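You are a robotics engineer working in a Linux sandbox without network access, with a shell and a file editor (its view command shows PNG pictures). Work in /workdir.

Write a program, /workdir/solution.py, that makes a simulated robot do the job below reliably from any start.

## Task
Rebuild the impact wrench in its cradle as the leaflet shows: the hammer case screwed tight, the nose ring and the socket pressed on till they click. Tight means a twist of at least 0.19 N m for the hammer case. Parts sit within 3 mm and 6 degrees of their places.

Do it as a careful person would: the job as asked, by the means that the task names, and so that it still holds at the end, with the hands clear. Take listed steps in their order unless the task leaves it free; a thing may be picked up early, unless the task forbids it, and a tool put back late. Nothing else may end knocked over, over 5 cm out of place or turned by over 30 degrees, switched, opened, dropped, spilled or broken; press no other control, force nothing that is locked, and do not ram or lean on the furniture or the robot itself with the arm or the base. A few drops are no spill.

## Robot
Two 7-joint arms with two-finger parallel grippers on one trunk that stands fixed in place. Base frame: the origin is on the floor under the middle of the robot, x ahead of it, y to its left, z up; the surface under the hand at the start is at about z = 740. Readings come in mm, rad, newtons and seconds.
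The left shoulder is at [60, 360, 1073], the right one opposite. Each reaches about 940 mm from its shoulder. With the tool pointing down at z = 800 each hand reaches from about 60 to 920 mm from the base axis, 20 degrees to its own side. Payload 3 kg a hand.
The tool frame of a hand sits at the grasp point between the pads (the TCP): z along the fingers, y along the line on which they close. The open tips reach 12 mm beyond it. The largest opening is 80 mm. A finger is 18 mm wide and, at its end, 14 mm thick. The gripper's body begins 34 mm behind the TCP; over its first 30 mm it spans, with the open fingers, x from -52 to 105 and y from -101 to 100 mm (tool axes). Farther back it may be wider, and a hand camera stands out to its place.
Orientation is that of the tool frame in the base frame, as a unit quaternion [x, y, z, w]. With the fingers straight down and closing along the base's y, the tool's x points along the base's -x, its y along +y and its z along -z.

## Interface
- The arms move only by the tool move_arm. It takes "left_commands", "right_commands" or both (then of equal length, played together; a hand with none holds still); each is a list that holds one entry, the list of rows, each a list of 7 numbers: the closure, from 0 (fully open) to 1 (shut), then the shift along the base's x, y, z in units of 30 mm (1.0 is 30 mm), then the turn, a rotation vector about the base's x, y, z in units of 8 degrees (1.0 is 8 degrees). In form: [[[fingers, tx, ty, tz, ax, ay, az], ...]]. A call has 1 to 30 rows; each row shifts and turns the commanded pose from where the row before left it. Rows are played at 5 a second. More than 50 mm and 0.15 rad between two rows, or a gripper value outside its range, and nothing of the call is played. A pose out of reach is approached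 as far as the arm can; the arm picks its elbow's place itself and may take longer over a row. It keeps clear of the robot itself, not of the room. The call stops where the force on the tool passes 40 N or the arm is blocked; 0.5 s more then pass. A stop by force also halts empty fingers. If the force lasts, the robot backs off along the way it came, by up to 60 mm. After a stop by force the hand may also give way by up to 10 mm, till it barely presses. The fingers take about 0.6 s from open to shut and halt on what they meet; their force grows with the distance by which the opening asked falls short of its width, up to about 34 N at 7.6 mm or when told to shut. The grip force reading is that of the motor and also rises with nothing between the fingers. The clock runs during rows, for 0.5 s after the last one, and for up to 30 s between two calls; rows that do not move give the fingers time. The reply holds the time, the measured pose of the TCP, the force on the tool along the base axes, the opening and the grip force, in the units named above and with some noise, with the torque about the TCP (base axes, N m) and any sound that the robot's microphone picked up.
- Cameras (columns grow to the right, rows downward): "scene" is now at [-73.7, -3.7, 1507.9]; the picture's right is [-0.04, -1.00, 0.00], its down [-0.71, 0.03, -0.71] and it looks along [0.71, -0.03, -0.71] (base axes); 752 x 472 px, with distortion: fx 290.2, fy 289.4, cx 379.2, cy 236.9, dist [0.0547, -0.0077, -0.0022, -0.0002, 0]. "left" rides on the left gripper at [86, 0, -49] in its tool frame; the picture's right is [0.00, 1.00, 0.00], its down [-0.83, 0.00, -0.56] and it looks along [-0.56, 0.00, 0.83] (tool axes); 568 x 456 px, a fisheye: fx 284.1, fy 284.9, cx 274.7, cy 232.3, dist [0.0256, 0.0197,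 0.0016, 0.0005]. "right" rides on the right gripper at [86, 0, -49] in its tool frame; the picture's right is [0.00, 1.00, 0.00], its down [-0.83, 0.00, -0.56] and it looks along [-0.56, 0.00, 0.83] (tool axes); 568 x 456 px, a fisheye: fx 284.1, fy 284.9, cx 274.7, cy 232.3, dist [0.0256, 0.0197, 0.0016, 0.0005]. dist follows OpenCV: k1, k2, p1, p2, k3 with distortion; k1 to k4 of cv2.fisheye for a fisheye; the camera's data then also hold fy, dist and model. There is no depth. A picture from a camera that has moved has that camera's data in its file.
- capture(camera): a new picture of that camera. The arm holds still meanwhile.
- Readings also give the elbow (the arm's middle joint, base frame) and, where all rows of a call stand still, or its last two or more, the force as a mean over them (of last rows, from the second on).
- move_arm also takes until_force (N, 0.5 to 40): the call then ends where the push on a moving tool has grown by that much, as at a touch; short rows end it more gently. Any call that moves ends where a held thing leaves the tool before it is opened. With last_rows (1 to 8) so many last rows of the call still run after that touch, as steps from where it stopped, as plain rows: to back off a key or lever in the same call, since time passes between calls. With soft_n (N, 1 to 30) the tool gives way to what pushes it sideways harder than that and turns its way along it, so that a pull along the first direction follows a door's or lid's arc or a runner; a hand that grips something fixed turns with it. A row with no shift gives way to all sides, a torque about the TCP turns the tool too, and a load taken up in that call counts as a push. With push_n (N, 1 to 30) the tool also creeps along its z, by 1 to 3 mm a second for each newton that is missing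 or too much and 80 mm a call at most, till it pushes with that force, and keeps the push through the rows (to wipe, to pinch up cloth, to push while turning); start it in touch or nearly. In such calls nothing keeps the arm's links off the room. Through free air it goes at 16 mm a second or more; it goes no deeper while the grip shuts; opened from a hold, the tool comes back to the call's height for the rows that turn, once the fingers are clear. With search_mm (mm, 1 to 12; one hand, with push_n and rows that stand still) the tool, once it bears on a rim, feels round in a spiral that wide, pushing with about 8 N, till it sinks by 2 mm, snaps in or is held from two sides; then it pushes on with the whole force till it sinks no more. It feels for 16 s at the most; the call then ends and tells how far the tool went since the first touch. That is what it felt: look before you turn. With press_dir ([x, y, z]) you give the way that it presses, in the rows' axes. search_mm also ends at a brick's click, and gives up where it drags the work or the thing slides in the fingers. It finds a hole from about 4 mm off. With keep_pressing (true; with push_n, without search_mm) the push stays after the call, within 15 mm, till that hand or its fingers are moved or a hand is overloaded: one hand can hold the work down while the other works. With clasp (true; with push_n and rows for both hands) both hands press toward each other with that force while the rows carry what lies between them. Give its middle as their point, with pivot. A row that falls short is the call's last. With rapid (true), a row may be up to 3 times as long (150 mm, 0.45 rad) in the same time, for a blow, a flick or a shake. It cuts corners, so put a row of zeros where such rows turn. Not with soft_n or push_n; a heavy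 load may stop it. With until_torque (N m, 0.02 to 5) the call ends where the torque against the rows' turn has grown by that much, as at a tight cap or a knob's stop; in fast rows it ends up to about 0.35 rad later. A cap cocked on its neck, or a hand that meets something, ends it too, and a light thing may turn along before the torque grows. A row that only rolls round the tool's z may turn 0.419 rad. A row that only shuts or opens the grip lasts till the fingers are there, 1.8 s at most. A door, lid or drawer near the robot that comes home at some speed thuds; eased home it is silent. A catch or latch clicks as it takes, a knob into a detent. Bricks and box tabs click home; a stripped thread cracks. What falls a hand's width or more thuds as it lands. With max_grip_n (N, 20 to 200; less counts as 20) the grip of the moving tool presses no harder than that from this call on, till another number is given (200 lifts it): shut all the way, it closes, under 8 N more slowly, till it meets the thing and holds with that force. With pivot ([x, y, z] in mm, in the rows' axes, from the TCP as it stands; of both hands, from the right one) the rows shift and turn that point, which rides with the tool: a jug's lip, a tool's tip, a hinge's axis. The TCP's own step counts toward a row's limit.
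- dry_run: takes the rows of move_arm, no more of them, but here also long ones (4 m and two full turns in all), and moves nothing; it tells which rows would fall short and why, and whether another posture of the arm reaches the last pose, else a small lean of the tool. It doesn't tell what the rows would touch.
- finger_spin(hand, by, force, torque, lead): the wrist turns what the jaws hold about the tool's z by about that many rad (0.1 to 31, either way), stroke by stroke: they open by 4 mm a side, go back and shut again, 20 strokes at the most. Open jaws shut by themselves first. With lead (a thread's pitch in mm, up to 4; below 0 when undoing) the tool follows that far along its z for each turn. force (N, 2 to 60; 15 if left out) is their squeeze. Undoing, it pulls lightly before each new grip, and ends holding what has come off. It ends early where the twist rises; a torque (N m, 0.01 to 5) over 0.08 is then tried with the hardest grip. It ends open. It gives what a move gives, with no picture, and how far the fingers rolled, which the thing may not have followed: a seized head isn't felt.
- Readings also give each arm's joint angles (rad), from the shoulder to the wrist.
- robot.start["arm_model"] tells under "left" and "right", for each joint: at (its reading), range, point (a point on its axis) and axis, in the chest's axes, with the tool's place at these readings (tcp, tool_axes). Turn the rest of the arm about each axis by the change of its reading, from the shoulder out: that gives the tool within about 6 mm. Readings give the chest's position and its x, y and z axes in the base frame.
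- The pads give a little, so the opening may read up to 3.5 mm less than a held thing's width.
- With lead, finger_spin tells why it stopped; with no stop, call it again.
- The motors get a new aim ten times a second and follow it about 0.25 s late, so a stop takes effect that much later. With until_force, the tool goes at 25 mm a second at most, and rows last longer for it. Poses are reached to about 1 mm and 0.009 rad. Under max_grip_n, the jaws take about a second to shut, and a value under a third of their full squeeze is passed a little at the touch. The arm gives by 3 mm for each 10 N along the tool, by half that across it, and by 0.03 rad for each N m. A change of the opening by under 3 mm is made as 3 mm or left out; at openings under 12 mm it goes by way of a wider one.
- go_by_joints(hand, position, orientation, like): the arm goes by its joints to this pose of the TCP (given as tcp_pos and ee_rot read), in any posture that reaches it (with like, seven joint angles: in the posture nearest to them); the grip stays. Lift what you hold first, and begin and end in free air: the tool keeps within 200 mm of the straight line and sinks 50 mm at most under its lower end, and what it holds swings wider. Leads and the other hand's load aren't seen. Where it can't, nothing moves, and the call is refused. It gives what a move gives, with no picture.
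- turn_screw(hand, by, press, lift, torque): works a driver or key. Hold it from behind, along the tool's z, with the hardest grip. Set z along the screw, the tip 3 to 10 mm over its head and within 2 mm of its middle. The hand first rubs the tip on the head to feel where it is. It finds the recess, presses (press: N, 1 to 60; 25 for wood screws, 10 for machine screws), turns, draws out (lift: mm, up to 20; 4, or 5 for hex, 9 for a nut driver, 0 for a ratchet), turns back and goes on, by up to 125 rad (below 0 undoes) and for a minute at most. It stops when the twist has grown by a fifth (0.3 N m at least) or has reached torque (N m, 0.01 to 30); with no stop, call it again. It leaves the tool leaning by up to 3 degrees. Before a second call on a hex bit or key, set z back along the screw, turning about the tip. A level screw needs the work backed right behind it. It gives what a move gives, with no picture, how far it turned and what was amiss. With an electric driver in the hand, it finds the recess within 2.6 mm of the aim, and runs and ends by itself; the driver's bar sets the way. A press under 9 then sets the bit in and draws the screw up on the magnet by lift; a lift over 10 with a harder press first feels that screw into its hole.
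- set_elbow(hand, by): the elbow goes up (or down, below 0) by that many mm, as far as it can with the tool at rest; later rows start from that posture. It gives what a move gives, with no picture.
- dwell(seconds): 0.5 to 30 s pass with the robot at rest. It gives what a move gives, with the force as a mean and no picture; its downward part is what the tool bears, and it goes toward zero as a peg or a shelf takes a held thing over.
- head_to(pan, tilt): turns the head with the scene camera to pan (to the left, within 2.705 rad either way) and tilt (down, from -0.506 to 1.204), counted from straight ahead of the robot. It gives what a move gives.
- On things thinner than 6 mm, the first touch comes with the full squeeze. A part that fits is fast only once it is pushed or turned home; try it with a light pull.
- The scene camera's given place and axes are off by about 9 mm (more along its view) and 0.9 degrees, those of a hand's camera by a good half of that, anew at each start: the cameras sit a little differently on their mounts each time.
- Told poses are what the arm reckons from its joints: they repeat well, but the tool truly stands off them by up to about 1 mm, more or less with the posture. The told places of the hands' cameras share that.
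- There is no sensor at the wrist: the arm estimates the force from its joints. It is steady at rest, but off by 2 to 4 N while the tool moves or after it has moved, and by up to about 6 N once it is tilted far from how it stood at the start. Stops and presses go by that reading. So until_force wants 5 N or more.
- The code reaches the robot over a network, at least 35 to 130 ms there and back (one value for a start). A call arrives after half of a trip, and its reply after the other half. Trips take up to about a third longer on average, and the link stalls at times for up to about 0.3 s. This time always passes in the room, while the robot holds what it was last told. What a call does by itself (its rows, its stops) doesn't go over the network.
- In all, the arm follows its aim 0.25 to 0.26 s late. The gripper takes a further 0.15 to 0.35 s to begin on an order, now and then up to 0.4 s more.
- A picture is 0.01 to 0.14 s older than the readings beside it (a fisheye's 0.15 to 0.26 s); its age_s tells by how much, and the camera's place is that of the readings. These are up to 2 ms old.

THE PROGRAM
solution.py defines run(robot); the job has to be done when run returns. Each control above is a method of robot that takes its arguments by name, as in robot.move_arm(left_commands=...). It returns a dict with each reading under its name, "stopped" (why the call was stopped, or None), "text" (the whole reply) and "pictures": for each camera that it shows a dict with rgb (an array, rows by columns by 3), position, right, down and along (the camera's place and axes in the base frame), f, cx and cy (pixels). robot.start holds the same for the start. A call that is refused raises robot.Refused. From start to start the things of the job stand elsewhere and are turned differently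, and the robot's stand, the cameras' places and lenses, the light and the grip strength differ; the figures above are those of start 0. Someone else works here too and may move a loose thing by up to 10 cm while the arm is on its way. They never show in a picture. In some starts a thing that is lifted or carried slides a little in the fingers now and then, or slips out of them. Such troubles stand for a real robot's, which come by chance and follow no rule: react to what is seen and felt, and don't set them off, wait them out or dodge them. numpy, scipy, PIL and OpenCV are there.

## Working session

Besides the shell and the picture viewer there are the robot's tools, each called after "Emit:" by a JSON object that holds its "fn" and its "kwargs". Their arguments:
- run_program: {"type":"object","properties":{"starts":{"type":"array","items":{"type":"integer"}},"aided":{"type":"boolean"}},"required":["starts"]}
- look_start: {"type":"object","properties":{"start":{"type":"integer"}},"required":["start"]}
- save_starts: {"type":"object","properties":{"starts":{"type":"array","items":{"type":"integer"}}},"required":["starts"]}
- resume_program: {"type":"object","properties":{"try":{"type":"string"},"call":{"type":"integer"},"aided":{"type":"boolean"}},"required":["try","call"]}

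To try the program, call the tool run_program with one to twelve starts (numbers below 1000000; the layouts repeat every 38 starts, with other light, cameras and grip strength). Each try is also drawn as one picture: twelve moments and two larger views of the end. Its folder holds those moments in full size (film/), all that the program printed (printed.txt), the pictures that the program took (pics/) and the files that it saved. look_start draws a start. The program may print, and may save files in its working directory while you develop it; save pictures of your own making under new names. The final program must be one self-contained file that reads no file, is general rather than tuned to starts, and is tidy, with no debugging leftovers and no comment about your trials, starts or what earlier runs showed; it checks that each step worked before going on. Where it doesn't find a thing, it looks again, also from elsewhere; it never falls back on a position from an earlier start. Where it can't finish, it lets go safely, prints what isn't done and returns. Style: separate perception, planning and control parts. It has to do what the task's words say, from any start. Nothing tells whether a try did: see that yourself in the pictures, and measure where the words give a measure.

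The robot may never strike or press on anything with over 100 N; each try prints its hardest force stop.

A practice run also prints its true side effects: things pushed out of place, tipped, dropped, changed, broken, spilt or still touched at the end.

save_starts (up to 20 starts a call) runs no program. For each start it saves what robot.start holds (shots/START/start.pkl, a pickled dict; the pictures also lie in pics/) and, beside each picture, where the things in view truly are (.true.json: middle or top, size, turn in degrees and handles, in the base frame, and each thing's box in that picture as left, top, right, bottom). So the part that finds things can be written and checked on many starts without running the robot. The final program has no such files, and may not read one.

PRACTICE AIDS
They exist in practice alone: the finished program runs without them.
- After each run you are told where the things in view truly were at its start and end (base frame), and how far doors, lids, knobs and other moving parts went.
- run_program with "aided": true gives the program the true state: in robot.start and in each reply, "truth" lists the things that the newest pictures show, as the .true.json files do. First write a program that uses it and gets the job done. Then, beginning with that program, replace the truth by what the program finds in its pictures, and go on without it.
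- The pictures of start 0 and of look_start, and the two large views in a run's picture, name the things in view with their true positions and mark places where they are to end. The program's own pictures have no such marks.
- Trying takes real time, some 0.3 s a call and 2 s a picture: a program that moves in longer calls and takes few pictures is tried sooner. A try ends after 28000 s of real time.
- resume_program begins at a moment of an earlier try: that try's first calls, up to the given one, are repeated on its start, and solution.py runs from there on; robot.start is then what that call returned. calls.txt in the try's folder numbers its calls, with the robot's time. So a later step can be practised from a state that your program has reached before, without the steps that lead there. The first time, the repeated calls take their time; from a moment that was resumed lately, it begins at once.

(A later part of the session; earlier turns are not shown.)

View /workdir/pics/a.png

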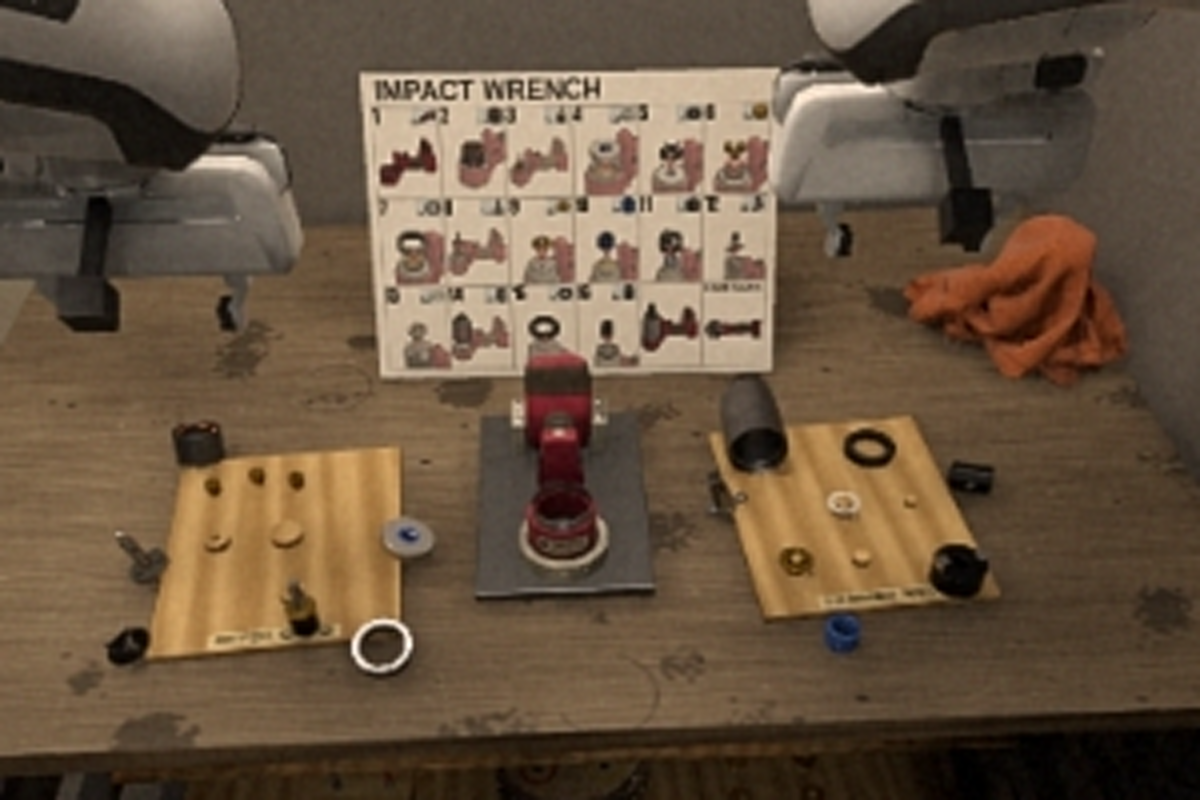

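Emit:
{"fn": "run_program", "kwargs": {"starts": [0]}}

```text
start 0: the program ran to its end; ended at 12 s after 9 calls; force stops 0; side effects: none; picture: runs/004_start0/film.png
truly, at the start (base frame, mm): copper wound stator middle [821.0, 354.0, 762.0], turned -67.0 degrees; magnet rotor middle [582.0, 220.0, 781.0], turned -165.0 degrees; bearing plate middle [687.0, 143.0, 753.0], turned -18.0 degrees; planet carrier middle [576.0, 370.0, 754.0], turned -94.0 degrees; brass planet gear middle [763.0, 331.0, 758.0], turned -86.0 degrees; brass planet gear middle [776.0, 292.0, 758.0], turned -86.0 degrees; brass planet gear middle [769.0, 253.0, 758.0], turned -86.0 degrees; ring gear middle [559.0, 154.0, 752.0], turned 128.0 degrees; cam shaft middle [667.0, 378.0, 769.0], turned -175.0 degrees; brass spring seat middle [638.0, -206.0, 761.0], turned -85.0 degrees; blue spring middle [557.0, -233.0, 751.0], turned -10.0 degrees; impact hammer middle [616.0, -345.0, 764.0], turned -82.0 degrees; winged anvil middle [722.0, -148.0, 768.0], turned -171.0 degrees; white thrust washer middle [710.0, -263.0, 758.0], turned -85.0 degrees; hammer case middle [812.0, -188.0, 778.0], turned 1.0 degrees; rubber nose ring middle [791.0, -305.0, 754.0], turned -85.0 degrees
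truly, at the end (base frame, mm): copper wound stator middle [821.0, 354.0, 762.0], turned -67.0 degrees; magnet rotor middle [582.0, 220.0, 781.0], turned -165.0 degrees; bearing plate middle [687.0, 143.0, 753.0], turned -18.0 degrees; planet carrier middle [576.0, 370.0, 754.0], turned -94.0 degrees; brass planet gear middle [763.0, 331.0, 758.0], turned -86.0 degrees; brass planet gear middle [776.0, 292.0, 758.0], turned -86.0 degrees; brass planet gear middle [769.0, 253.0, 758.0], turned -86.0 degrees; ring gear middle [559.0, 154.0, 752.0], turned 128.0 degrees; cam shaft middle [667.0, 378.0, 769.0], turned -175.0 degrees; brass spring seat middle [638.0, -206.0, 761.0], turned -85.0 degrees; blue spring middle [557.0, -233.0, 751.0], turned -10.0 degrees; impact hammer middle [616.0, -345.0, 764.0], turned -82.0 degrees; winged anvil middle [722.0, -148.0, 768.0], turned -171.0 degrees; white thrust washer middle [710.0, -263.0, 758.0], turned -85.0 degrees; hammer case middle [812.0, -188.0, 778.0], turned 1.0 degrees; rubber nose ring middle [791.0, -305.0, 754.0], turned -85.0 degrees
 [0.0, 1.0, 0.0], [0.0, 0.0, 1.0]]
head pan, tilt: [-0.04, 0.785] []
clock: 10.0
left_tcp_pos: [600.2, 350.2, 1050.3]
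left_ee_rot: [-0.001, 1.0, 0.0, 0.0]
left_contact_force: [-1.2, 1.1, 0.3]
left_moment: [-0.1, -0.21, 0.02]
left_gripper_width: 79.9
left_grip_force: 0.1
left_joint angles: [0.059, 0.0, -0.04, 2.126, 0.0, 1.018, 0.019]
left_elbow: [142.1, 358.8, 1388.9]
right_tcp_pos: [699.2, -0.4, 949.5]
right_ee_rot: [0.0, 1.0, 0.0, 0.001]
right_contact_force: [0.4, 0.5, 1.0]
right_moment: [0.16, 0.07, 0.01]
right_gripper_width: 79.9
right_grip_force: 0.1
right_joint angles: [0.353, 0.712, 0.222, 1.351, -0.162, 1.094, 0.595]
right_elbow: [305.1, -251.0, 1259.9]
right joints allow a turn about the tool's z of: [1.571, -4.538]
chest position: [-0.1, 0.1, 1073.0]
chest axes: [[1.0, 0.0, 0.0], [0.0, 1.0, 0.0001], [0.0, -0.0001, 1.0]]
head pan, tilt: [-0.04, 0.785] []
clock: 11.1
left_tcp_pos: [600.2, 350.1, 1050.3]
left_ee_rot: [-0.001, 1.0, 0.0, 0.0]
left_contact_force: [-1.1, 0.8, 0.4]
left_moment: [0.0, -0.15, 0.08]
left_gripper_width: 79.9
left_grip_force: 0.1
left_joint angles: [0.059, 0.0, -0.04, 2.126, 0.0, 1.018, 0.019]
left_elbow: [142.0, 358.2, 1389.0]
right_tcp_pos: [640.5, 0.2, 899.7]
right_ee_rot: [0.001, 1.0, 0.0, -0.001]
right_contact_force: [1.0, -0.6, 1.4]
right_moment: [0.08, 0.01, 0.05]
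right_gripper_width: 79.9
right_grip_force: 0.0
right_joint angles: [0.361, 0.613, 0.227, 1.656, -0.164, 0.892, 0.654]
right_elbow: [285.1, -254.9, 1285.1]
right joints allow a turn about the tool's z of: [1.92, -4.712]
chest position: [-0.1, 0.3, 1073.0]
chest axes: [[1.0, 0.0, 0.0], [0.0, 1.0, -0.0001], [0.0, 0.0001, 1.0]]
head pan, tilt: [-0.04, 0.785] []
clock: 12.3
left_tcp_pos: [600.1, 350.1, 1050.4]
left_ee_rot: [-0.001, 1.0, 0.0, 0.0]
left_contact_force: [-0.8, 0.6, 0.8]
left_moment: [-0.11, -0.08, 0.11]
left_gripper_width: 79.9
left_grip_force: 0.1
left_joint angles: [0.059, 0.0, -0.04, 2.126, 0.0, 1.018, 0.019]
left_elbow: [142.0, 358.2, 1389.0]
right_tcp_pos: [640.1, -0.1, 900.5]
right_ee_rot: [0.0, 0.985, -0.001, -0.174]
right_contact_force: [0.7, 0.2, 0.8]
right_moment: [-0.06, -0.04, 0.17]
right_gripper_width: 79.9
right_grip_force: 0.1
right_joint angles: [0.318, 0.817, 0.278, 1.276, -0.026, 1.372, 0.552]
right_elbow: [322.9, -249.1, 1231.1]
right joints allow a turn about the tool's z of: [1.745, -4.538]
chest position: [-0.2, 0.2, 1073.0]
chest axes: [[1.0, 0.0, 0.0001], [0.0, 1.0, 0.0], [-0.0001, 0.0, 1.0]]
head pan, tilt: [-0.04, 0.785] []
```

```bash
cd /workdir; cat > solution.py <<'E'
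import numpy as np, cv2, pickle
from scipy.spatial.transform import Rotation as Rot

def rows_to(p0,R0,p1,R1,g,step=45.,rstep=0.14):
    d=np.array(p1)-p0; rv=(R1*R0.inv()).as_rotvec()
    n=max(1,int(np.ceil(max(np.linalg.norm(d)/step,np.linalg.norm(rv)/rstep))))
    return [[g,*(d/n/30),*(rv/n/np.radians(8))] for _ in range(n)]

def run(robot):
    st=robot.start
    def go(h,p,R,g=0,cap=True):
        nonlocal st
        rows=rows_to(np.array(st[h+'_tcp_pos']),Rot.from_quat(st[h+'_ee_rot']),p,R,g)+[[g,0,0,0,0,0,0]]
        st=robot.move_arm(**{h+'_commands':[[list(map(float,r)) for r in rows]]})
        if st['stopped']: print(st['stopped'])
        if cap: r=robot.capture(camera=h)
    D=Rot.from_quat([0,1,0,0])
    def R(pitch=0,yaw=0): return Rot.from_euler('z',yaw,degrees=True)*Rot.from_euler('y',pitch,degrees=True)*D
    go('left',[600,350,1050],D,cap=False)
    go('right',[800,-60,1000],R(-20))
    go('right',[900,-100,930],R(-30))
    go('right',[900,0,930],R(-30))
    go('right',[880,80,930],R(-30))
    go('right',[700,0,950],R(0))
    go('right',[660,0,880],R(0))
    go('right',[660,0,880],R(20))
    go('right',[660,-200,830],R(0))
    go('right',[640,-330,830],R(0))
    go('right',[760,-330,830],R(0))
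    go('right',[760,-180,860],R(0))
    go('right',[600,-250,1000],R(0),cap=False)
    go('left',[600,180,860],D)
    go('left',[620,350,840],D)
    go('left',[720,350,840],D)
    go('left',[820,320,830],D)
    go('left',[720,170,840],D)
E
```

```text
(no output)
```

Emit:
{"fn": "run_program", "kwargs": {"starts": [0]}}

```text
start 0: the program ran to its end; ended at 31 s after 34 calls; force stops 0; side effects: none; picture: runs/005_start0/film.png
truly, at the start (base frame, mm): copper wound stator middle [821.0, 354.0, 762.0], turned -67.0 degrees; magnet rotor middle [582.0, 220.0, 781.0], turned -165.0 degrees; bearing plate middle [687.0, 143.0, 753.0], turned -18.0 degrees; planet carrier middle [576.0, 370.0, 754.0], turned -94.0 degrees; brass planet gear middle [763.0, 331.0, 758.0], turned -86.0 degrees; brass planet gear middle [776.0, 292.0, 758.0], turned -86.0 degrees; brass planet gear middle [769.0, 253.0, 758.0], turned -86.0 degrees; ring gear middle [559.0, 154.0, 752.0], turned 128.0 degrees; cam shaft middle [667.0, 378.0, 769.0], turned -175.0 degrees; brass spring seat middle [638.0, -206.0, 761.0], turned -85.0 degrees; blue spring middle [557.0, -233.0, 751.0], turned -10.0 degrees; impact hammer middle [616.0, -345.0, 764.0], turned -82.0 degrees; winged anvil middle [722.0, -148.0, 768.0], turned -171.0 degrees; white thrust washer middle [710.0, -263.0, 758.0], turned -85.0 degrees; hammer case middle [812.0, -188.0, 778.0], turned 1.0 degrees; rubber nose ring middle [791.0, -305.0, 754.0], turned -85.0 degrees
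truly, at the end (base frame, mm): copper wound stator middle [821.0, 354.0, 762.0], turned -67.0 degrees; magnet rotor middle [582.0, 220.0, 781.0], turned -165.0 degrees; bearing plate middle [687.0, 143.0, 753.0], turned -18.0 degrees; planet carrier middle [576.0, 370.0, 754.0], turned -94.0 degrees; brass planet gear middle [763.0, 331.0, 758.0], turned -86.0 degrees; brass planet gear middle [776.0, 292.0, 758.0], turned -86.0 degrees; brass planet gear middle [769.0, 253.0, 758.0], turned -86.0 degrees; ring gear middle [559.0, 154.0, 752.0], turned 128.0 degrees; cam shaft middle [667.0, 378.0, 769.0], turned -175.0 degrees; brass spring seat middle [638.0, -206.0, 761.0], turned -85.0 degrees; blue spring middle [557.0, -233.0, 751.0], turned -10.0 degrees; impact hammer middle [616.0, -345.0, 764.0], turned -82.0 degrees; winged anvil middle [722.0, -148.0, 768.0], turned -171.0 degrees; white thrust washer middle [710.0, -263.0, 758.0], turned -85.0 degrees; hammer case middle [812.0, -188.0, 778.0], turned 1.0 degrees; rubber nose ring middle [791.0, -305.0, 754.0], turned -85.0 degrees
```

```bash
cd /workdir; ls runs/005_start0 runs/005_start0/pics runs/005_start0/film; cat runs/005_start0/calls.txt | head -8; python3 -c "
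import cv2,glob,numpy as np
f=sorted(glob.glob('runs/005_start0/pics/*right.png'))
print(f)
ims=[cv2.rotate(cv2.imread(x),cv2.ROTATE_180) for x in f]
cv2.imwrite('pics/a.png',np.vstack([np.hstack(ims[0:2]),np.hstack(ims[2:4])]))
"
```

```text
runs/005_start0:
calls.txt
film
film.png
pics
printed.txt
solution.py

runs/005_start0/film:
00_0s.png
01_7s.png
02_7s.png
03_12s.png
04_12s.png
05_17s.png
06_17s.png
07_22s.png
08_22s.png
09_27s.png
10_27s.png
11_31s.png

runs/005_start0/pics:
000_left.json
000_left.png
000_right.json
000_right.png
000_scene.json
000_scene.png
003_right.json
003_right.png
005_right.json
005_right.png
008_right.json
008_right.png
010_right.json
010_right.png
012_right.json
012_right.png
014_right.json
014_right.png
017_right.json
017_right.png
019_right.json
019_right.png
022_right.json
022_right.png
024_right.json
024_right.png
026_right.json
026_right.png
030_left.json
030_left.png
032_left.json
032_left.png
035_left.json
035_left.png
037_left.json
037_left.png
039_left.json
039_left.png
1 1.4 s move_arm
2 3.5 s move_arm
3 3.5 s capture
4 4.9 s move_arm
5 5.0 s capture
6 6.8 s move_arm
7 6.8 s capture
8 8.4 s move_arm
['runs/005_start0/pics/000_right.png', 'runs/005_start0/pics/003_right.png', 'runs/005_start0/pics/005_right.png', 'runs/005_start0/pics/008_right.png', 'runs/005_start0/pics/010_right.png', 'runs/005_start0/pics/012_right.png', 'runs/005_start0/pics/014_right.png', 'runs/005_start0/pics/017_right.png', 'runs/005_start0/pics/019_right.png', 'runs/005_start0/pics/022_right.png', 'runs/005_start0/pics/024_right.png', 'runs/005_start0/pics/026_right.png']
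```

View /workdir/pics/a.png

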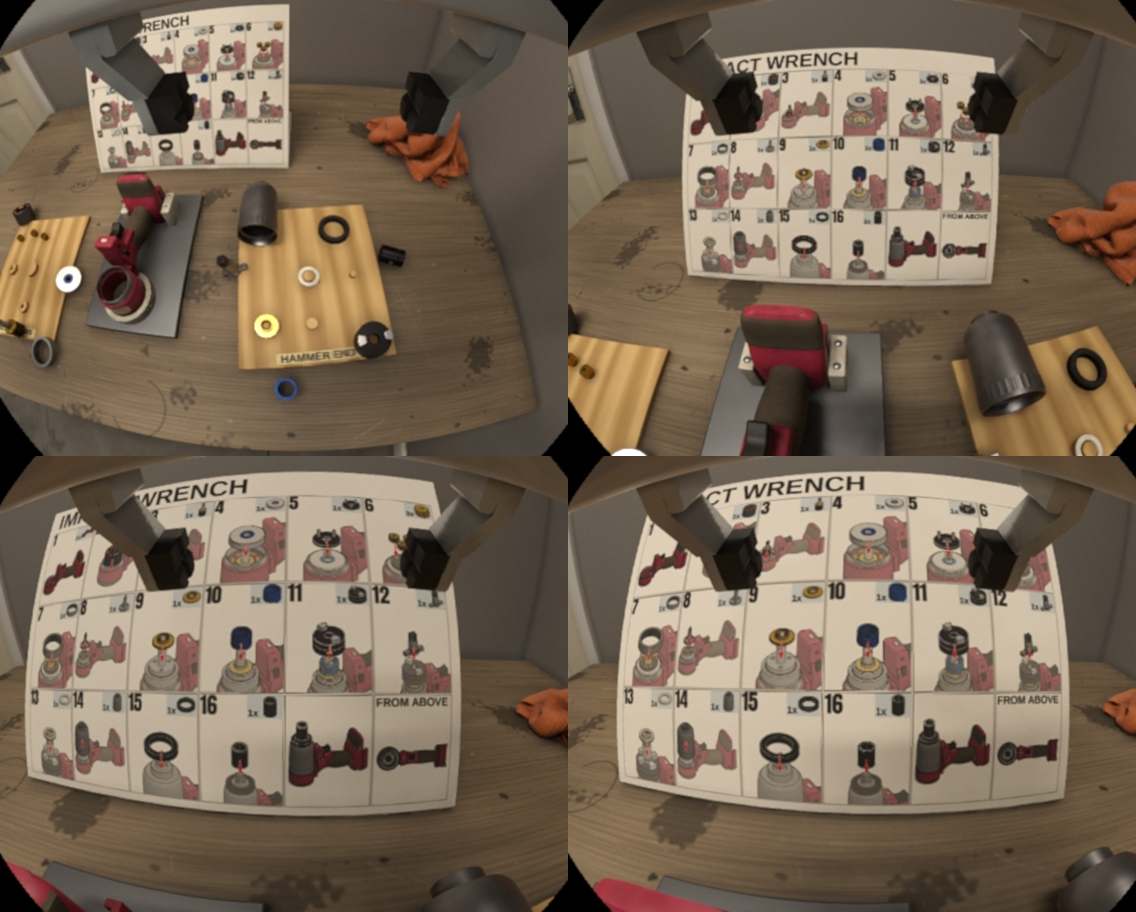

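```bash
cd /workdir; cat runs/005_start0/printed.txt; for i in 003 005 008 010 012; do cat runs/005_start0/pics/${i}_right.json | cut -c1-150; echo; done; python3 -c "
import cv2,glob,numpy as np
f=sorted(glob.glob('runs/005_start0/pics/*right.png'))
ims=[cv2.rotate(cv2.imread(x),cv2.ROTATE_180) for x in f]
cv2.imwrite('pics/a.png',cv2.resize(ims[4][0:380,30:560],None,fx=3,fy=3,interpolation=cv2.INTER_CUBIC))
cv2.imwrite('pics/b.png',np.vstack([np.hstack(ims[5:8]),np.hstack(ims[8:11])]))
f=sorted(glob.glob('runs/005_start0/pics/*left.png'))
iml=[cv2.rotate(cv2.imread(x),cv2.ROTATE_180) for x in f]
cv2.imwrite('pics/c.png',np.vstack([np.hstack([ims[11]]+iml[1:3]),np.hstack(iml[3:6])]))
"
```

```text
{"position": [701.2, -59.5, 1018.4], "right": [0.003, 1.0, -0.0024], "down": [0.5857, 0.0002, 0.8105], "along": [0.8105, -0.0038, -0.5857], "f": 284.1

{"position": [800.4, -99.6, 930.4], "right": [-0.0057, 1.0, 0.0071], "down": [0.436, -0.0039, 0.8999], "along": [0.8999, 0.0081, -0.436], "f": 284.1, 

{"position": [799.7, -51.8, 929.5], "right": [0.0021, 1.0, -0.0006], "down": [0.4317, -0.0002, 0.902], "along": [0.902, -0.0021, -0.4317], "f": 284.1,

{"position": [798.8, -49.4, 929.7], "right": [0.0024, 1.0, -0.0009], "down": [0.4317, -0.0002, 0.902], "along": [0.902, -0.0025, -0.4317], "f": 284.1,

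{"position": [612.8, 1.5, 999.6], "right": [0.0046, 1.0, -0.0007], "down": [0.8286, -0.0034, 0.5598], "along": [0.5598, -0.0032, -0.8286], "f": 284.1,
```

View /workdir/pics/a.png

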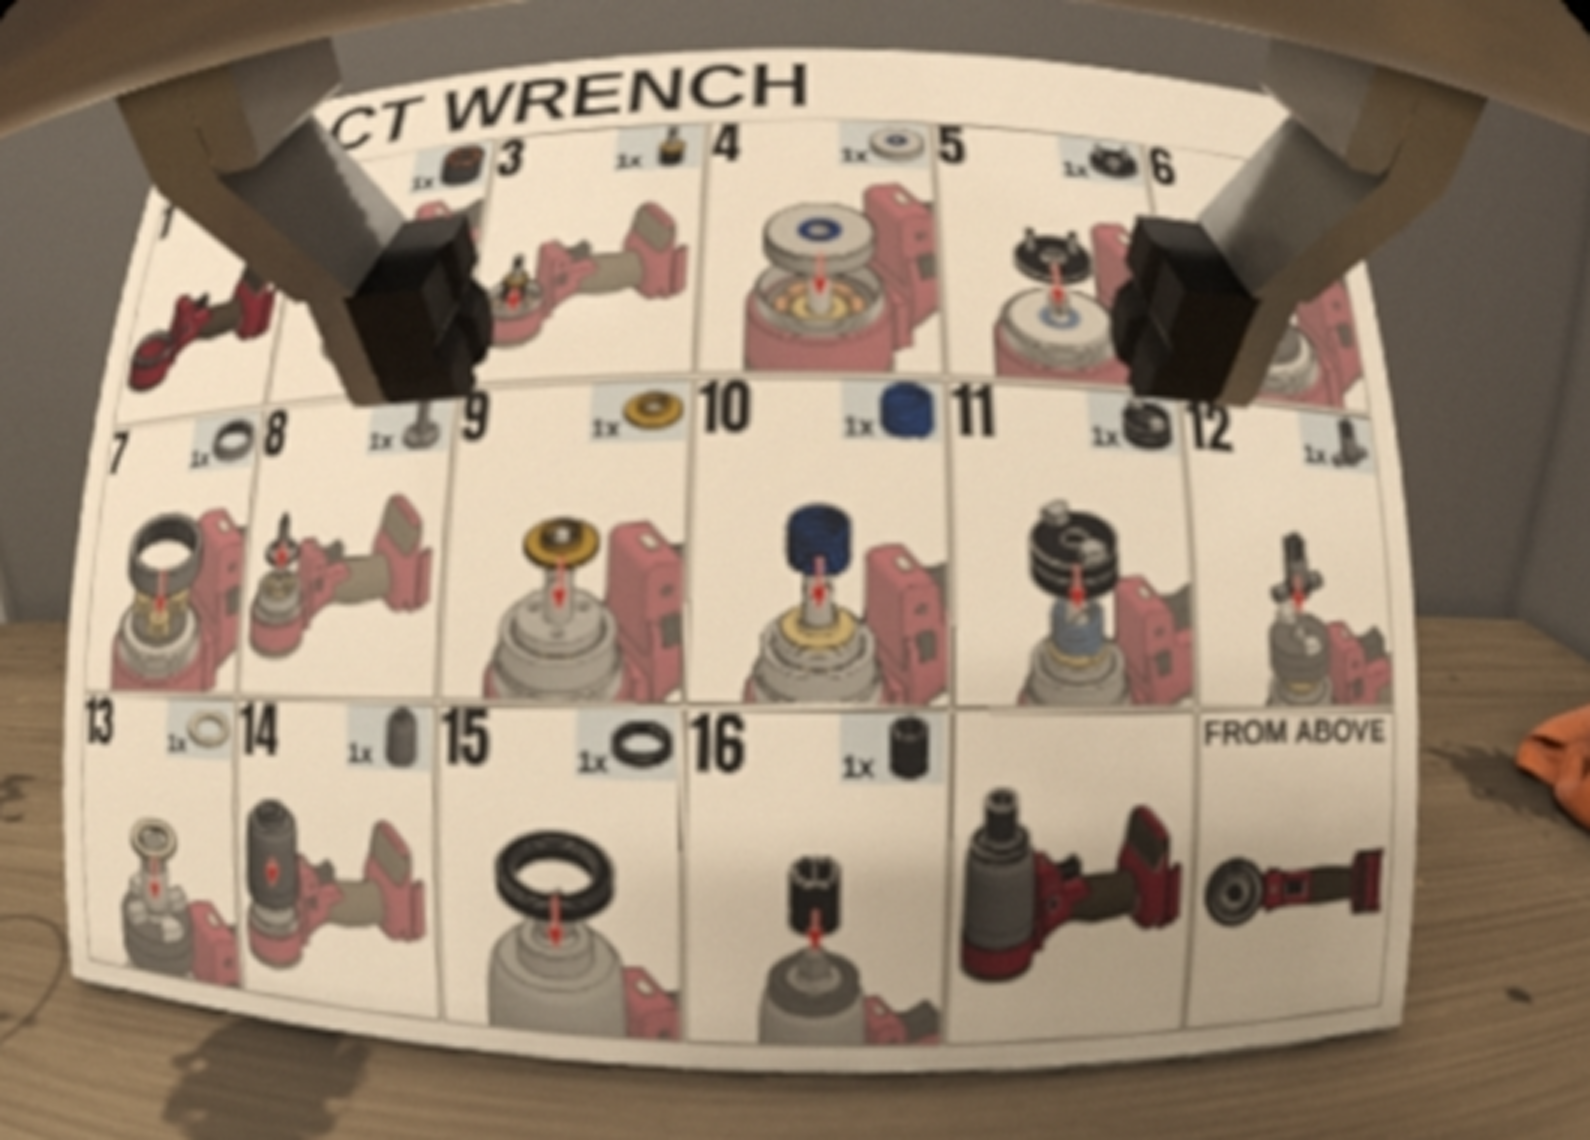

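View /workdir/pics/b.png

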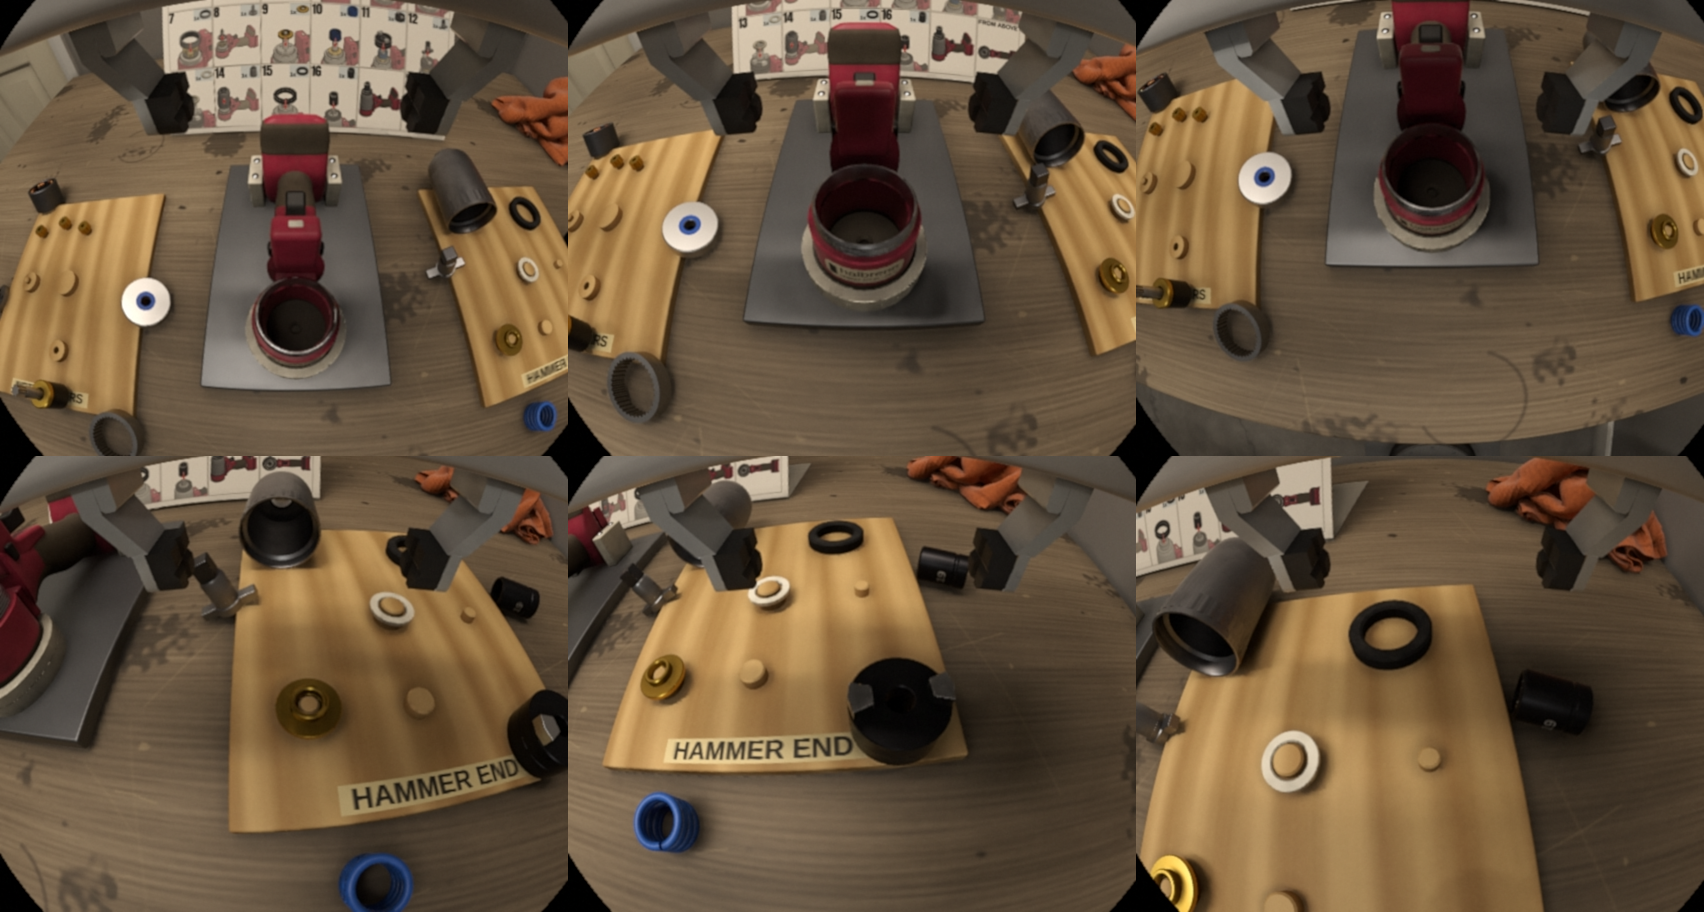

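View /workdir/pics/c.png

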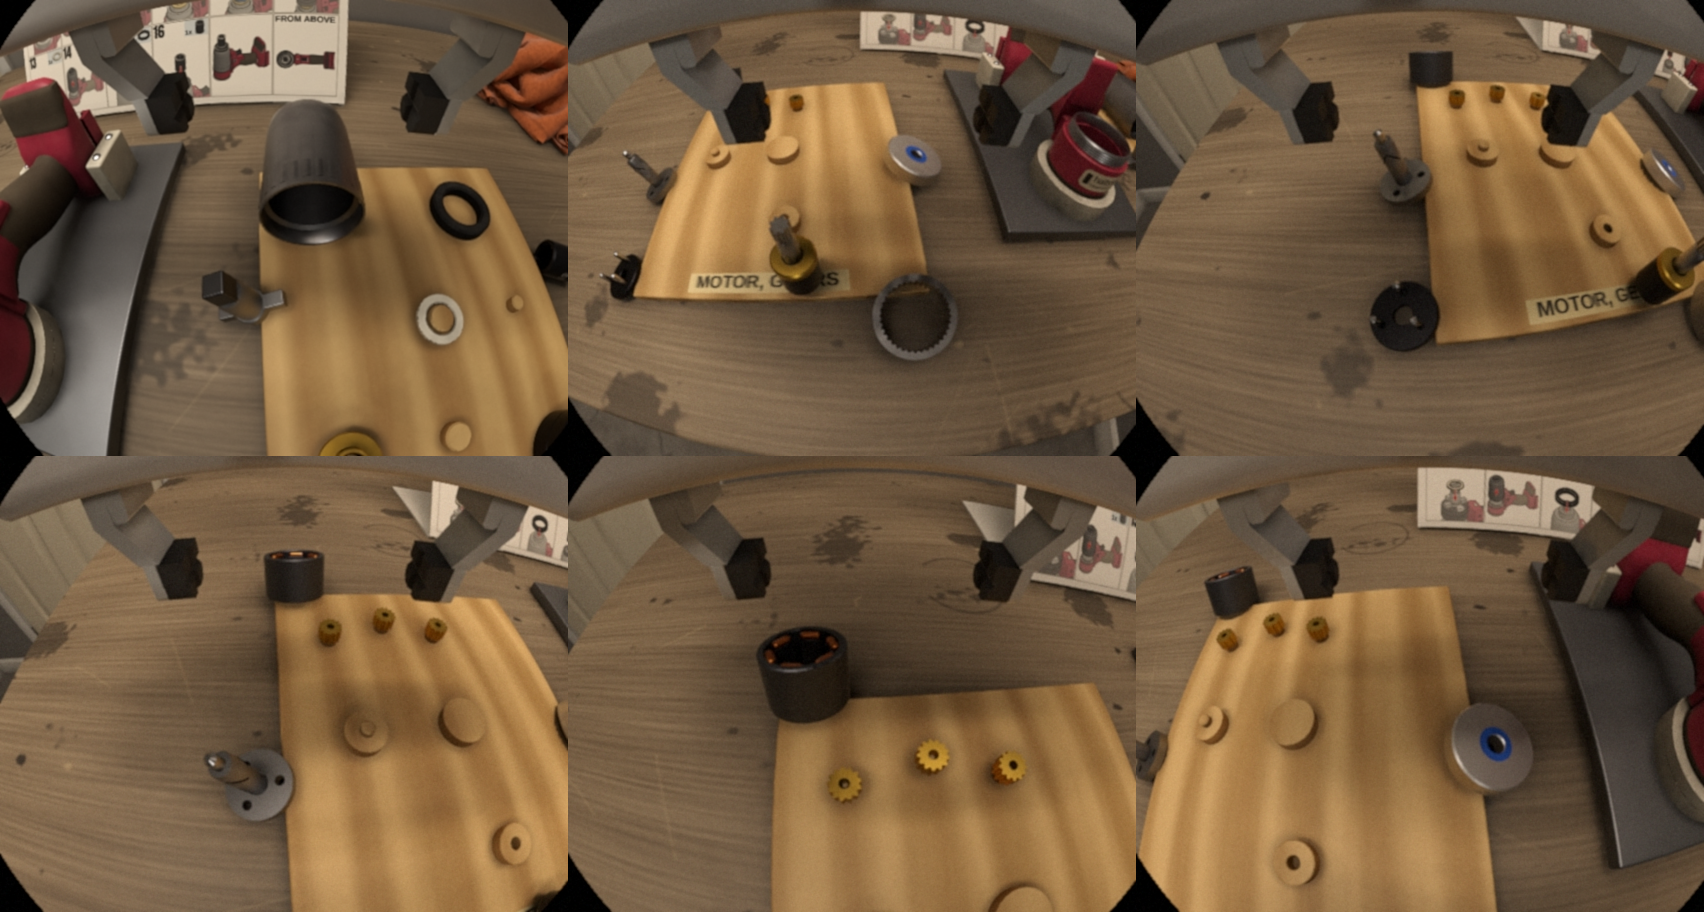

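```bash
cd /workdir; python3 -c "
import cv2,glob,numpy as np
ims=[cv2.resize(cv2.imread(f'shots/{s}/pics/000_scene.png')[130:330,170:590],None,fx=1,fy=1) for s in range(2,22)]
cv2.imwrite('pics/a.png',np.vstack([np.hstack(ims[i*4:i*4+4]) for i in range(5)]))
import pickle
for s in range(0,40,3):
    d=pickle.load(open(f'shots/{s}/start.pkl','rb'))
    p=d['pictures']
    print(s,d['left_tcp_pos'],d['right_tcp_pos'],d['chest position'],p['scene']['position'],p['scene']['f'],p['left']['f'],p['left']['cx'],p['left']['cy'],p['left']['dist'],p['right']['f'],p['left']['rgb'].shape)
"
```

```text
0 [589.9, 260.4, 1066.7] [636.2, -244.8, 1081.0] [-0.1, 0.2, 1073.0] [ -73.7   -3.7 1507.9] 290.2 284.1 274.7 232.3 [0.0256 0.0197 0.0016 0.0005] 284.1 (456, 568, 3)
3 [596.8, 116.1, 1077.9] [524.9, -333.0, 1052.3] [-0.1, 0.0, 1072.9] [ -73.1  -12.5 1510.5] 368.3 284.1 274.7 232.3 [0.0256 0.0197 0.0016 0.0005] 284.1 (456, 568, 3)
6 [635.3, 224.8, 1121.2] [507.4, -158.5, 1103.3] [0.0, -0.1, 1073.1] [ -74.9    4.8 1506.2] 349.6 284.1 274.7 232.3 [0.0256 0.0197 0.0016 0.0005] 284.1 (456, 568, 3)
9 [536.7, 124.0, 1077.0] [515.5, -273.5, 1068.3] [-0.1, 0.0, 1073.1] [ -72.2   -5.  1510.7] 281.5 284.1 274.7 232.3 [0.0256 0.0197 0.0016 0.0005] 284.1 (456, 568, 3)
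12 [501.4, 131.9, 1089.1] [450.7, -309.7, 1043.6] [-0.0, -0.1, 1072.9] [ -74.5   -6.  1507. ] 320.7 284.1 274.7 232.3 [0.0256 0.0197 0.0016 0.0005] 284.1 (456, 568, 3)
15 [563.3, 341.3, 1138.6] [582.3, -233.3, 1032.9] [-0.1, -0.0, 1073.0] [-7.310e+01  8.000e-01  1.509e+03] 382.3 284.1 274.7 232.3 [0.0256 0.0197 0.0016 0.0005] 284.1 (456, 568, 3)
18 [653.8, 123.8, 1128.6] [514.3, -337.2, 1106.1] [-0.2, 0.2, 1072.9] [ -75.2  -16.2 1507.9] 382.6 284.1 274.7 232.3 [0.0256 0.0197 0.0016 0.0005] 284.1 (456, 568, 3)
21 [513.4, 254.2, 1133.3] [497.9, -155.0, 1115.5] [0.0, -0.1, 1073.1] [ -75.2   -8.2 1506.1] 373.1 284.1 274.7 232.3 [0.0256 0.0197 0.0016 0.0005] 284.1 (456, 568, 3)
24 [509.5, 273.5, 1084.3] [568.4, -246.4, 1127.0] [0.1, 0.2, 1073.0] [ -74.6   -8.4 1507.1] 386.5 284.1 274.7 232.3 [0.0256 0.0197 0.0016 0.0005] 284.1 (456, 568, 3)
27 [586.5, 298.7, 1107.2] [583.4, -223.9, 1051.7] [0.0, -0.1, 1073.1] [ -75.3   11.3 1506.5] 325.0 284.1 274.7 232.3 [0.0256 0.0197 0.0016 0.0005] 284.1 (456, 568, 3)
30 [530.5, 148.4, 1092.0] [478.5, -272.1, 1039.3] [0.1, 0.0, 1073.0] [ -74.    -7.6 1507.8] 360.9 284.1 274.7 232.3 [0.0256 0.0197 0.0016 0.0005] 284.1 (456, 568, 3)
33 [591.2, 246.6, 1039.1] [618.7, -200.3, 1058.6] [0.1, -0.2, 1073.0] [ -72.4    4.8 1510.3] 340.9 284.1 274.7 232.3 [0.0256 0.0197 0.0016 0.0005] 284.1 (456, 568, 3)
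36 [572.3, 129.5, 1114.8] [476.1, -241.1, 1032.4] [0.0, -0.2, 1073.3] [ -73.6  -13.9 1509.8] 355.9 284.1 274.7 232.3 [0.0256 0.0197 0.0016 0.0005] 284.1 (456, 568, 3)
39 [648.6, 227.3, 1065.6] [613.2, -236.5, 1071.2] [-0.1, -0.0, 1073.0] [ -75.6    5.5 1505.2] 331.3 284.1 274.7 232.3 [0.0256 0.0197 0.0016 0.0005] 284.1 (456, 568, 3)
```

View /workdir/pics/a.png

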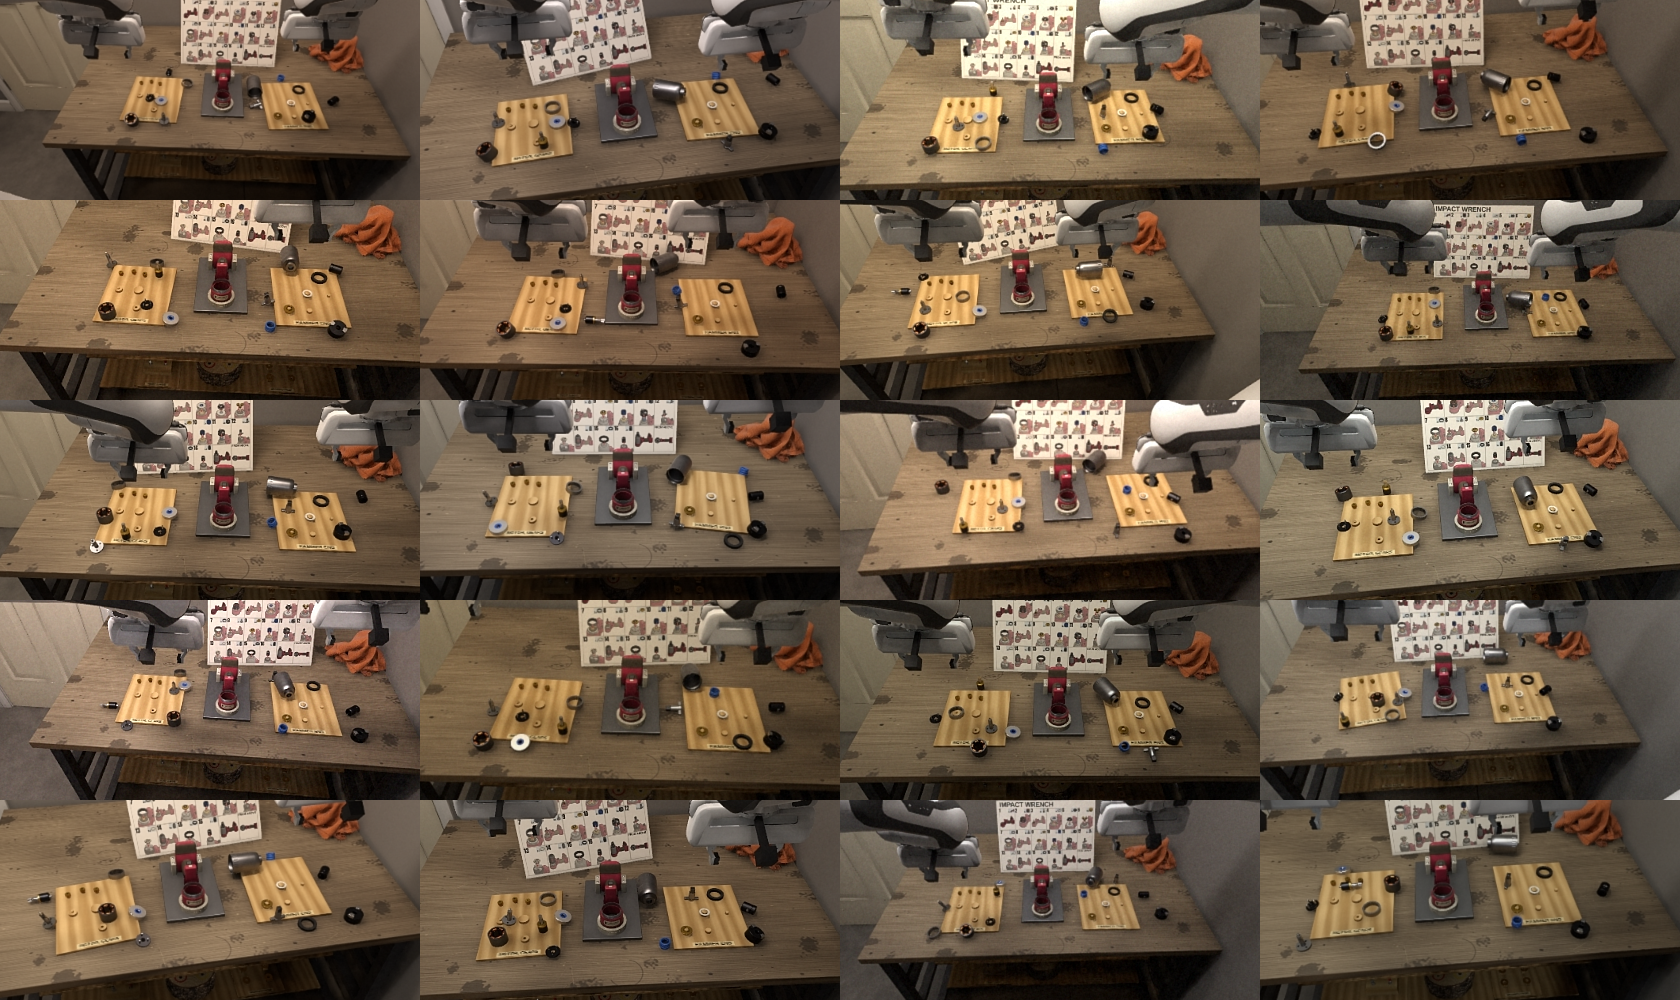

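```bash
cd /workdir; cat > dev/rig.py <<'E'
import numpy as np, cv2, pickle, time
from scipy.spatial.transform import Rotation as Rot
DOWN=Rot.from_quat([0,1,0,0])
def RR(yaw=0,pitch=0,roll=0):
    return Rot.from_euler('z',yaw,degrees=True)*Rot.from_euler('y',pitch,degrees=True)*Rot.from_euler('x',roll,degrees=True)*DOWN
class Rig:
    def __init__(s,robot):
        s.r=robot; s.st=robot.start; s.g={'left':0.,'right':0.}; s.log=[]
    def pos(s,h): return np.array(s.st[h+'_tcp_pos'])
    def rot(s,h): return Rot.from_quat(s.st[h+'_ee_rot'])
    def rows(s,h,p,R,step=45.,rstep=0.14):
        d=np.array(p,float)-s.pos(h); rv=(R*s.rot(h).inv()).as_rotvec()
        n=max(1,int(np.ceil(max(np.linalg.norm(d)/step,np.linalg.norm(rv)/rstep))))
        return [[s.g[h],*(d/n/30),*(rv/n/np.radians(8))] for _ in range(n)]
    def send(s,h,rows,**k):
        for i in range(0,len(rows),30):
            s.st=s.r.move_arm(**{h+'_commands':[[list(map(float,r)) for r in rows[i:i+30]]]},**k)
            if s.st['stopped']: print('STOP',s.st['stopped']); break
        return s.st
    def go(s,h,p,R=None,still=1,step=45.,**k):
        R=s.rot(h) if R is None else R
        s.send(h,s.rows(h,p,R,step)+[[s.g[h],0,0,0,0,0,0]]*still,**k)
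        e=np.linalg.norm(s.pos(h)-p)
        if e>4 and not k: print('short',h,p,s.pos(h))
    def grip(s,h,w,n=3,**k):
        s.g[h]=float(np.clip(1-w/80,0,1)); s.send(h,[[s.g[h],0,0,0,0,0,0]]*n,**k)
    def cap(s,c,tag=''):
        s.st=s.r.capture(camera=c)
        d={k:v for k,v in s.st.items() if k not in('text','pictures')}
        d['pic']=s.st['pictures'][c]; d['cam']=c; d['tag']=tag
        s.log.append(d); return d
    def save(s,n):
        pickle.dump(s.log,open(n,'wb'))
E
cat > solution.py <<'E'
import sys,os,time; sys.path.insert(0,'/workdir/dev')
from rig import *
def run(robot):
    print(os.getcwd()); t0=time.time()
    g=Rig(robot); h='left'
    def look(h,c,R,tag):
        g.go(h,np.array(c)-R.apply([86,0,-49]),R); g.cap(h,tag)
    for h,s in (('left',1),('right',-1)):
        for yaw,pitch,c in [(0,34,(620,250*s,1000)),(0,34,(780,250*s,1000)),(0,0,(560,250*s,960)),(60*s,10,(660,170*s,960)),(-60*s,10,(660,350*s,960)),(-90*s,20,(720,330*s,960)),(0,-15,(520,250*s,900))]:
            look(h,c,RR(yaw,pitch),'cal')
        g.go(h,[600,300*s,1000],RR())
    h='left'
    g.go(h,[660,50,900],RR())
    for yaw,p in [(0,(670,0,880)),(-45,(665,0,880)),(-90,(660,10,880)),(-90,(660,10,930)),(-90,(760,60,900)),(45,(665,0,900))]:
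        g.go(h,p,RR(yaw)); g.cap(h,'housing')
    g.go(h,[660,0,900],RR())
    for d in ([0,0,0],[0,0,0],[.3,0,0],[.3,0,0],[.3,0,0],[0,.3,0],[0,.3,0],[0,0,.3],[0,0,.3],[-1,0,0],[0,-1,0],[0,0,-1]):
        g.send(h,[[0,*(np.array(d)/30),0,0,0],[0]*7]); print(d,g.pos(h),g.st['left_ee_rot'])
    g.go(h,[600,100,950],RR(0))
    for w in (80,40,0):
        g.grip(h,w); g.cap(h,'fing')
    g.grip(h,40)
    g.go(h,[600,0,950],RR(90))
    look('right',(600,-110,965),RR(90,-45),'other')
    g.go(h,[600,0,950],RR(45)); g.cap('right','other')
    g.go(h,[600,0,950],RR(0)); g.cap('right','other')
    g.save('e1.pkl'); print('real',time.time()-t0)
E
```

```text
(no output)
```

Emit:
{"fn": "run_program", "kwargs": {"starts": [0]}}

```text
start 0: the program crashed; ended at 2 s after 2 calls; force stops 0; side effects: none; picture: runs/006_start0/film.png
truly, at the start (base frame, mm): copper wound stator middle [821.0, 354.0, 762.0], turned -67.0 degrees; magnet rotor middle [582.0, 220.0, 781.0], turned -165.0 degrees; bearing plate middle [687.0, 143.0, 753.0], turned -18.0 degrees; planet carrier middle [576.0, 370.0, 754.0], turned -94.0 degrees; brass planet gear middle [763.0, 331.0, 758.0], turned -86.0 degrees; brass planet gear middle [776.0, 292.0, 758.0], turned -86.0 degrees; brass planet gear middle [769.0, 253.0, 758.0], turned -86.0 degrees; ring gear middle [559.0, 154.0, 752.0], turned 128.0 degrees; cam shaft middle [667.0, 378.0, 769.0], turned -175.0 degrees; brass spring seat middle [638.0, -206.0, 761.0], turned -85.0 degrees; blue spring middle [557.0, -233.0, 751.0], turned -10.0 degrees; impact hammer middle [616.0, -345.0, 764.0], turned -82.0 degrees; winged anvil middle [722.0, -148.0, 768.0], turned -171.0 degrees; white thrust washer middle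 [710.0, -263.0, 758.0], turned -85.0 degrees; hammer case middle [812.0, -188.0, 778.0], turned 1.0 degrees; rubber nose ring middle [791.0, -305.0, 754.0], turned -85.0 degrees
truly, at the end (base frame, mm): copper wound stator middle [821.0, 354.0, 762.0], turned -67.0 degrees; magnet rotor middle [582.0, 220.0, 781.0], turned -165.0 degrees; bearing plate middle [687.0, 143.0, 753.0], turned -18.0 degrees; planet carrier middle [576.0, 370.0, 754.0], turned -94.0 degrees; brass planet gear middle [763.0, 331.0, 758.0], turned -86.0 degrees; brass planet gear middle [776.0, 292.0, 758.0], turned -86.0 degrees; brass planet gear middle [769.0, 253.0, 758.0], turned -86.0 degrees; ring gear middle [559.0, 154.0, 752.0], turned 128.0 degrees; cam shaft middle [667.0, 378.0, 769.0], turned -175.0 degrees; brass spring seat middle [638.0, -206.0, 761.0], turned -85.0 degrees; blue spring middle [557.0, -233.0, 751.0], turned -10.0 degrees; impact hammer middle [616.0, -345.0, 764.0], turned -82.0 degrees; winged anvil middle [722.0, -148.0, 768.0], turned -171.0 degrees; white thrust washer middle [710.0, -263.0, 758.0], turned -85.0 degrees; hammer case middle [812.0, -188.0, 778.0], turned 1.0 degrees; rubber nose ring middle [791.0, -305.0, 754.0], turned -85.0 degrees
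/workdir/runs/006_start0
Traceback (most recent call last):
  File "solution.py", line 10, in run
    look(h,c,RR(yaw,pitch),'cal')
    ~~~~^^^^^^^^^^^^^^^^^^^^^^^^^
  File "solution.py", line 7, in look
    g.go(h,np.array(c)-R.apply([86,0,-49]),R); g.cap(h,tag)
    ~~~~^^^^^^^^^^^^^^^^^^^^^^^^^^^^^^^^^^^^^
  File "/workdir/dev/rig.py", line 22, in go
    s.send(h,s.rows(h,p,R,step)+[[s.g[h],0,0,0,0,0,0]]*still,**k)
             ~~~~~~^^^^^^^^^^^^
  File "/workdir/dev/rig.py", line 12, in rows
    d=np.array(p,float)-s.pos(h); rv=(R*s.rot(h).inv()).as_rotvec()
                        ~~~~~^^^
  File "/workdir/dev/rig.py", line 9, in pos
    def pos(s,h): return np.array(s.st[h+'_tcp_pos'])
                                  ~~~~^^^^^^^^^^^^^^
KeyError: 'left_tcp_pos'
```

```bash
cd /workdir; ls . runs/*
```

```text
.:
dev
pics
runs
shots
solution.py
start0

runs/002_start1:
pics

runs/004_start0:
calls.txt
film
film.png
pics
printed.txt
solution.py

runs/005_start0:
calls.txt
film
film.png
pics
printed.txt
solution.py

runs/006_start0:
calls.txt
film
film.png
pics
printed.txt
solution.py
```

```bash
cd /workdir; python3 - <<'E'
s=open('dev/rig.py').read()
s=s.replace("s.st=s.r.capture(camera=c)","r=s.r.capture(camera=c)\n        if not s.log: print(r.keys(),r['text'])").replace("s.st['pictures'][c]","r['pictures'][c]")
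open('dev/rig.py','w').write(s)
E
```

```text
(no output)
```

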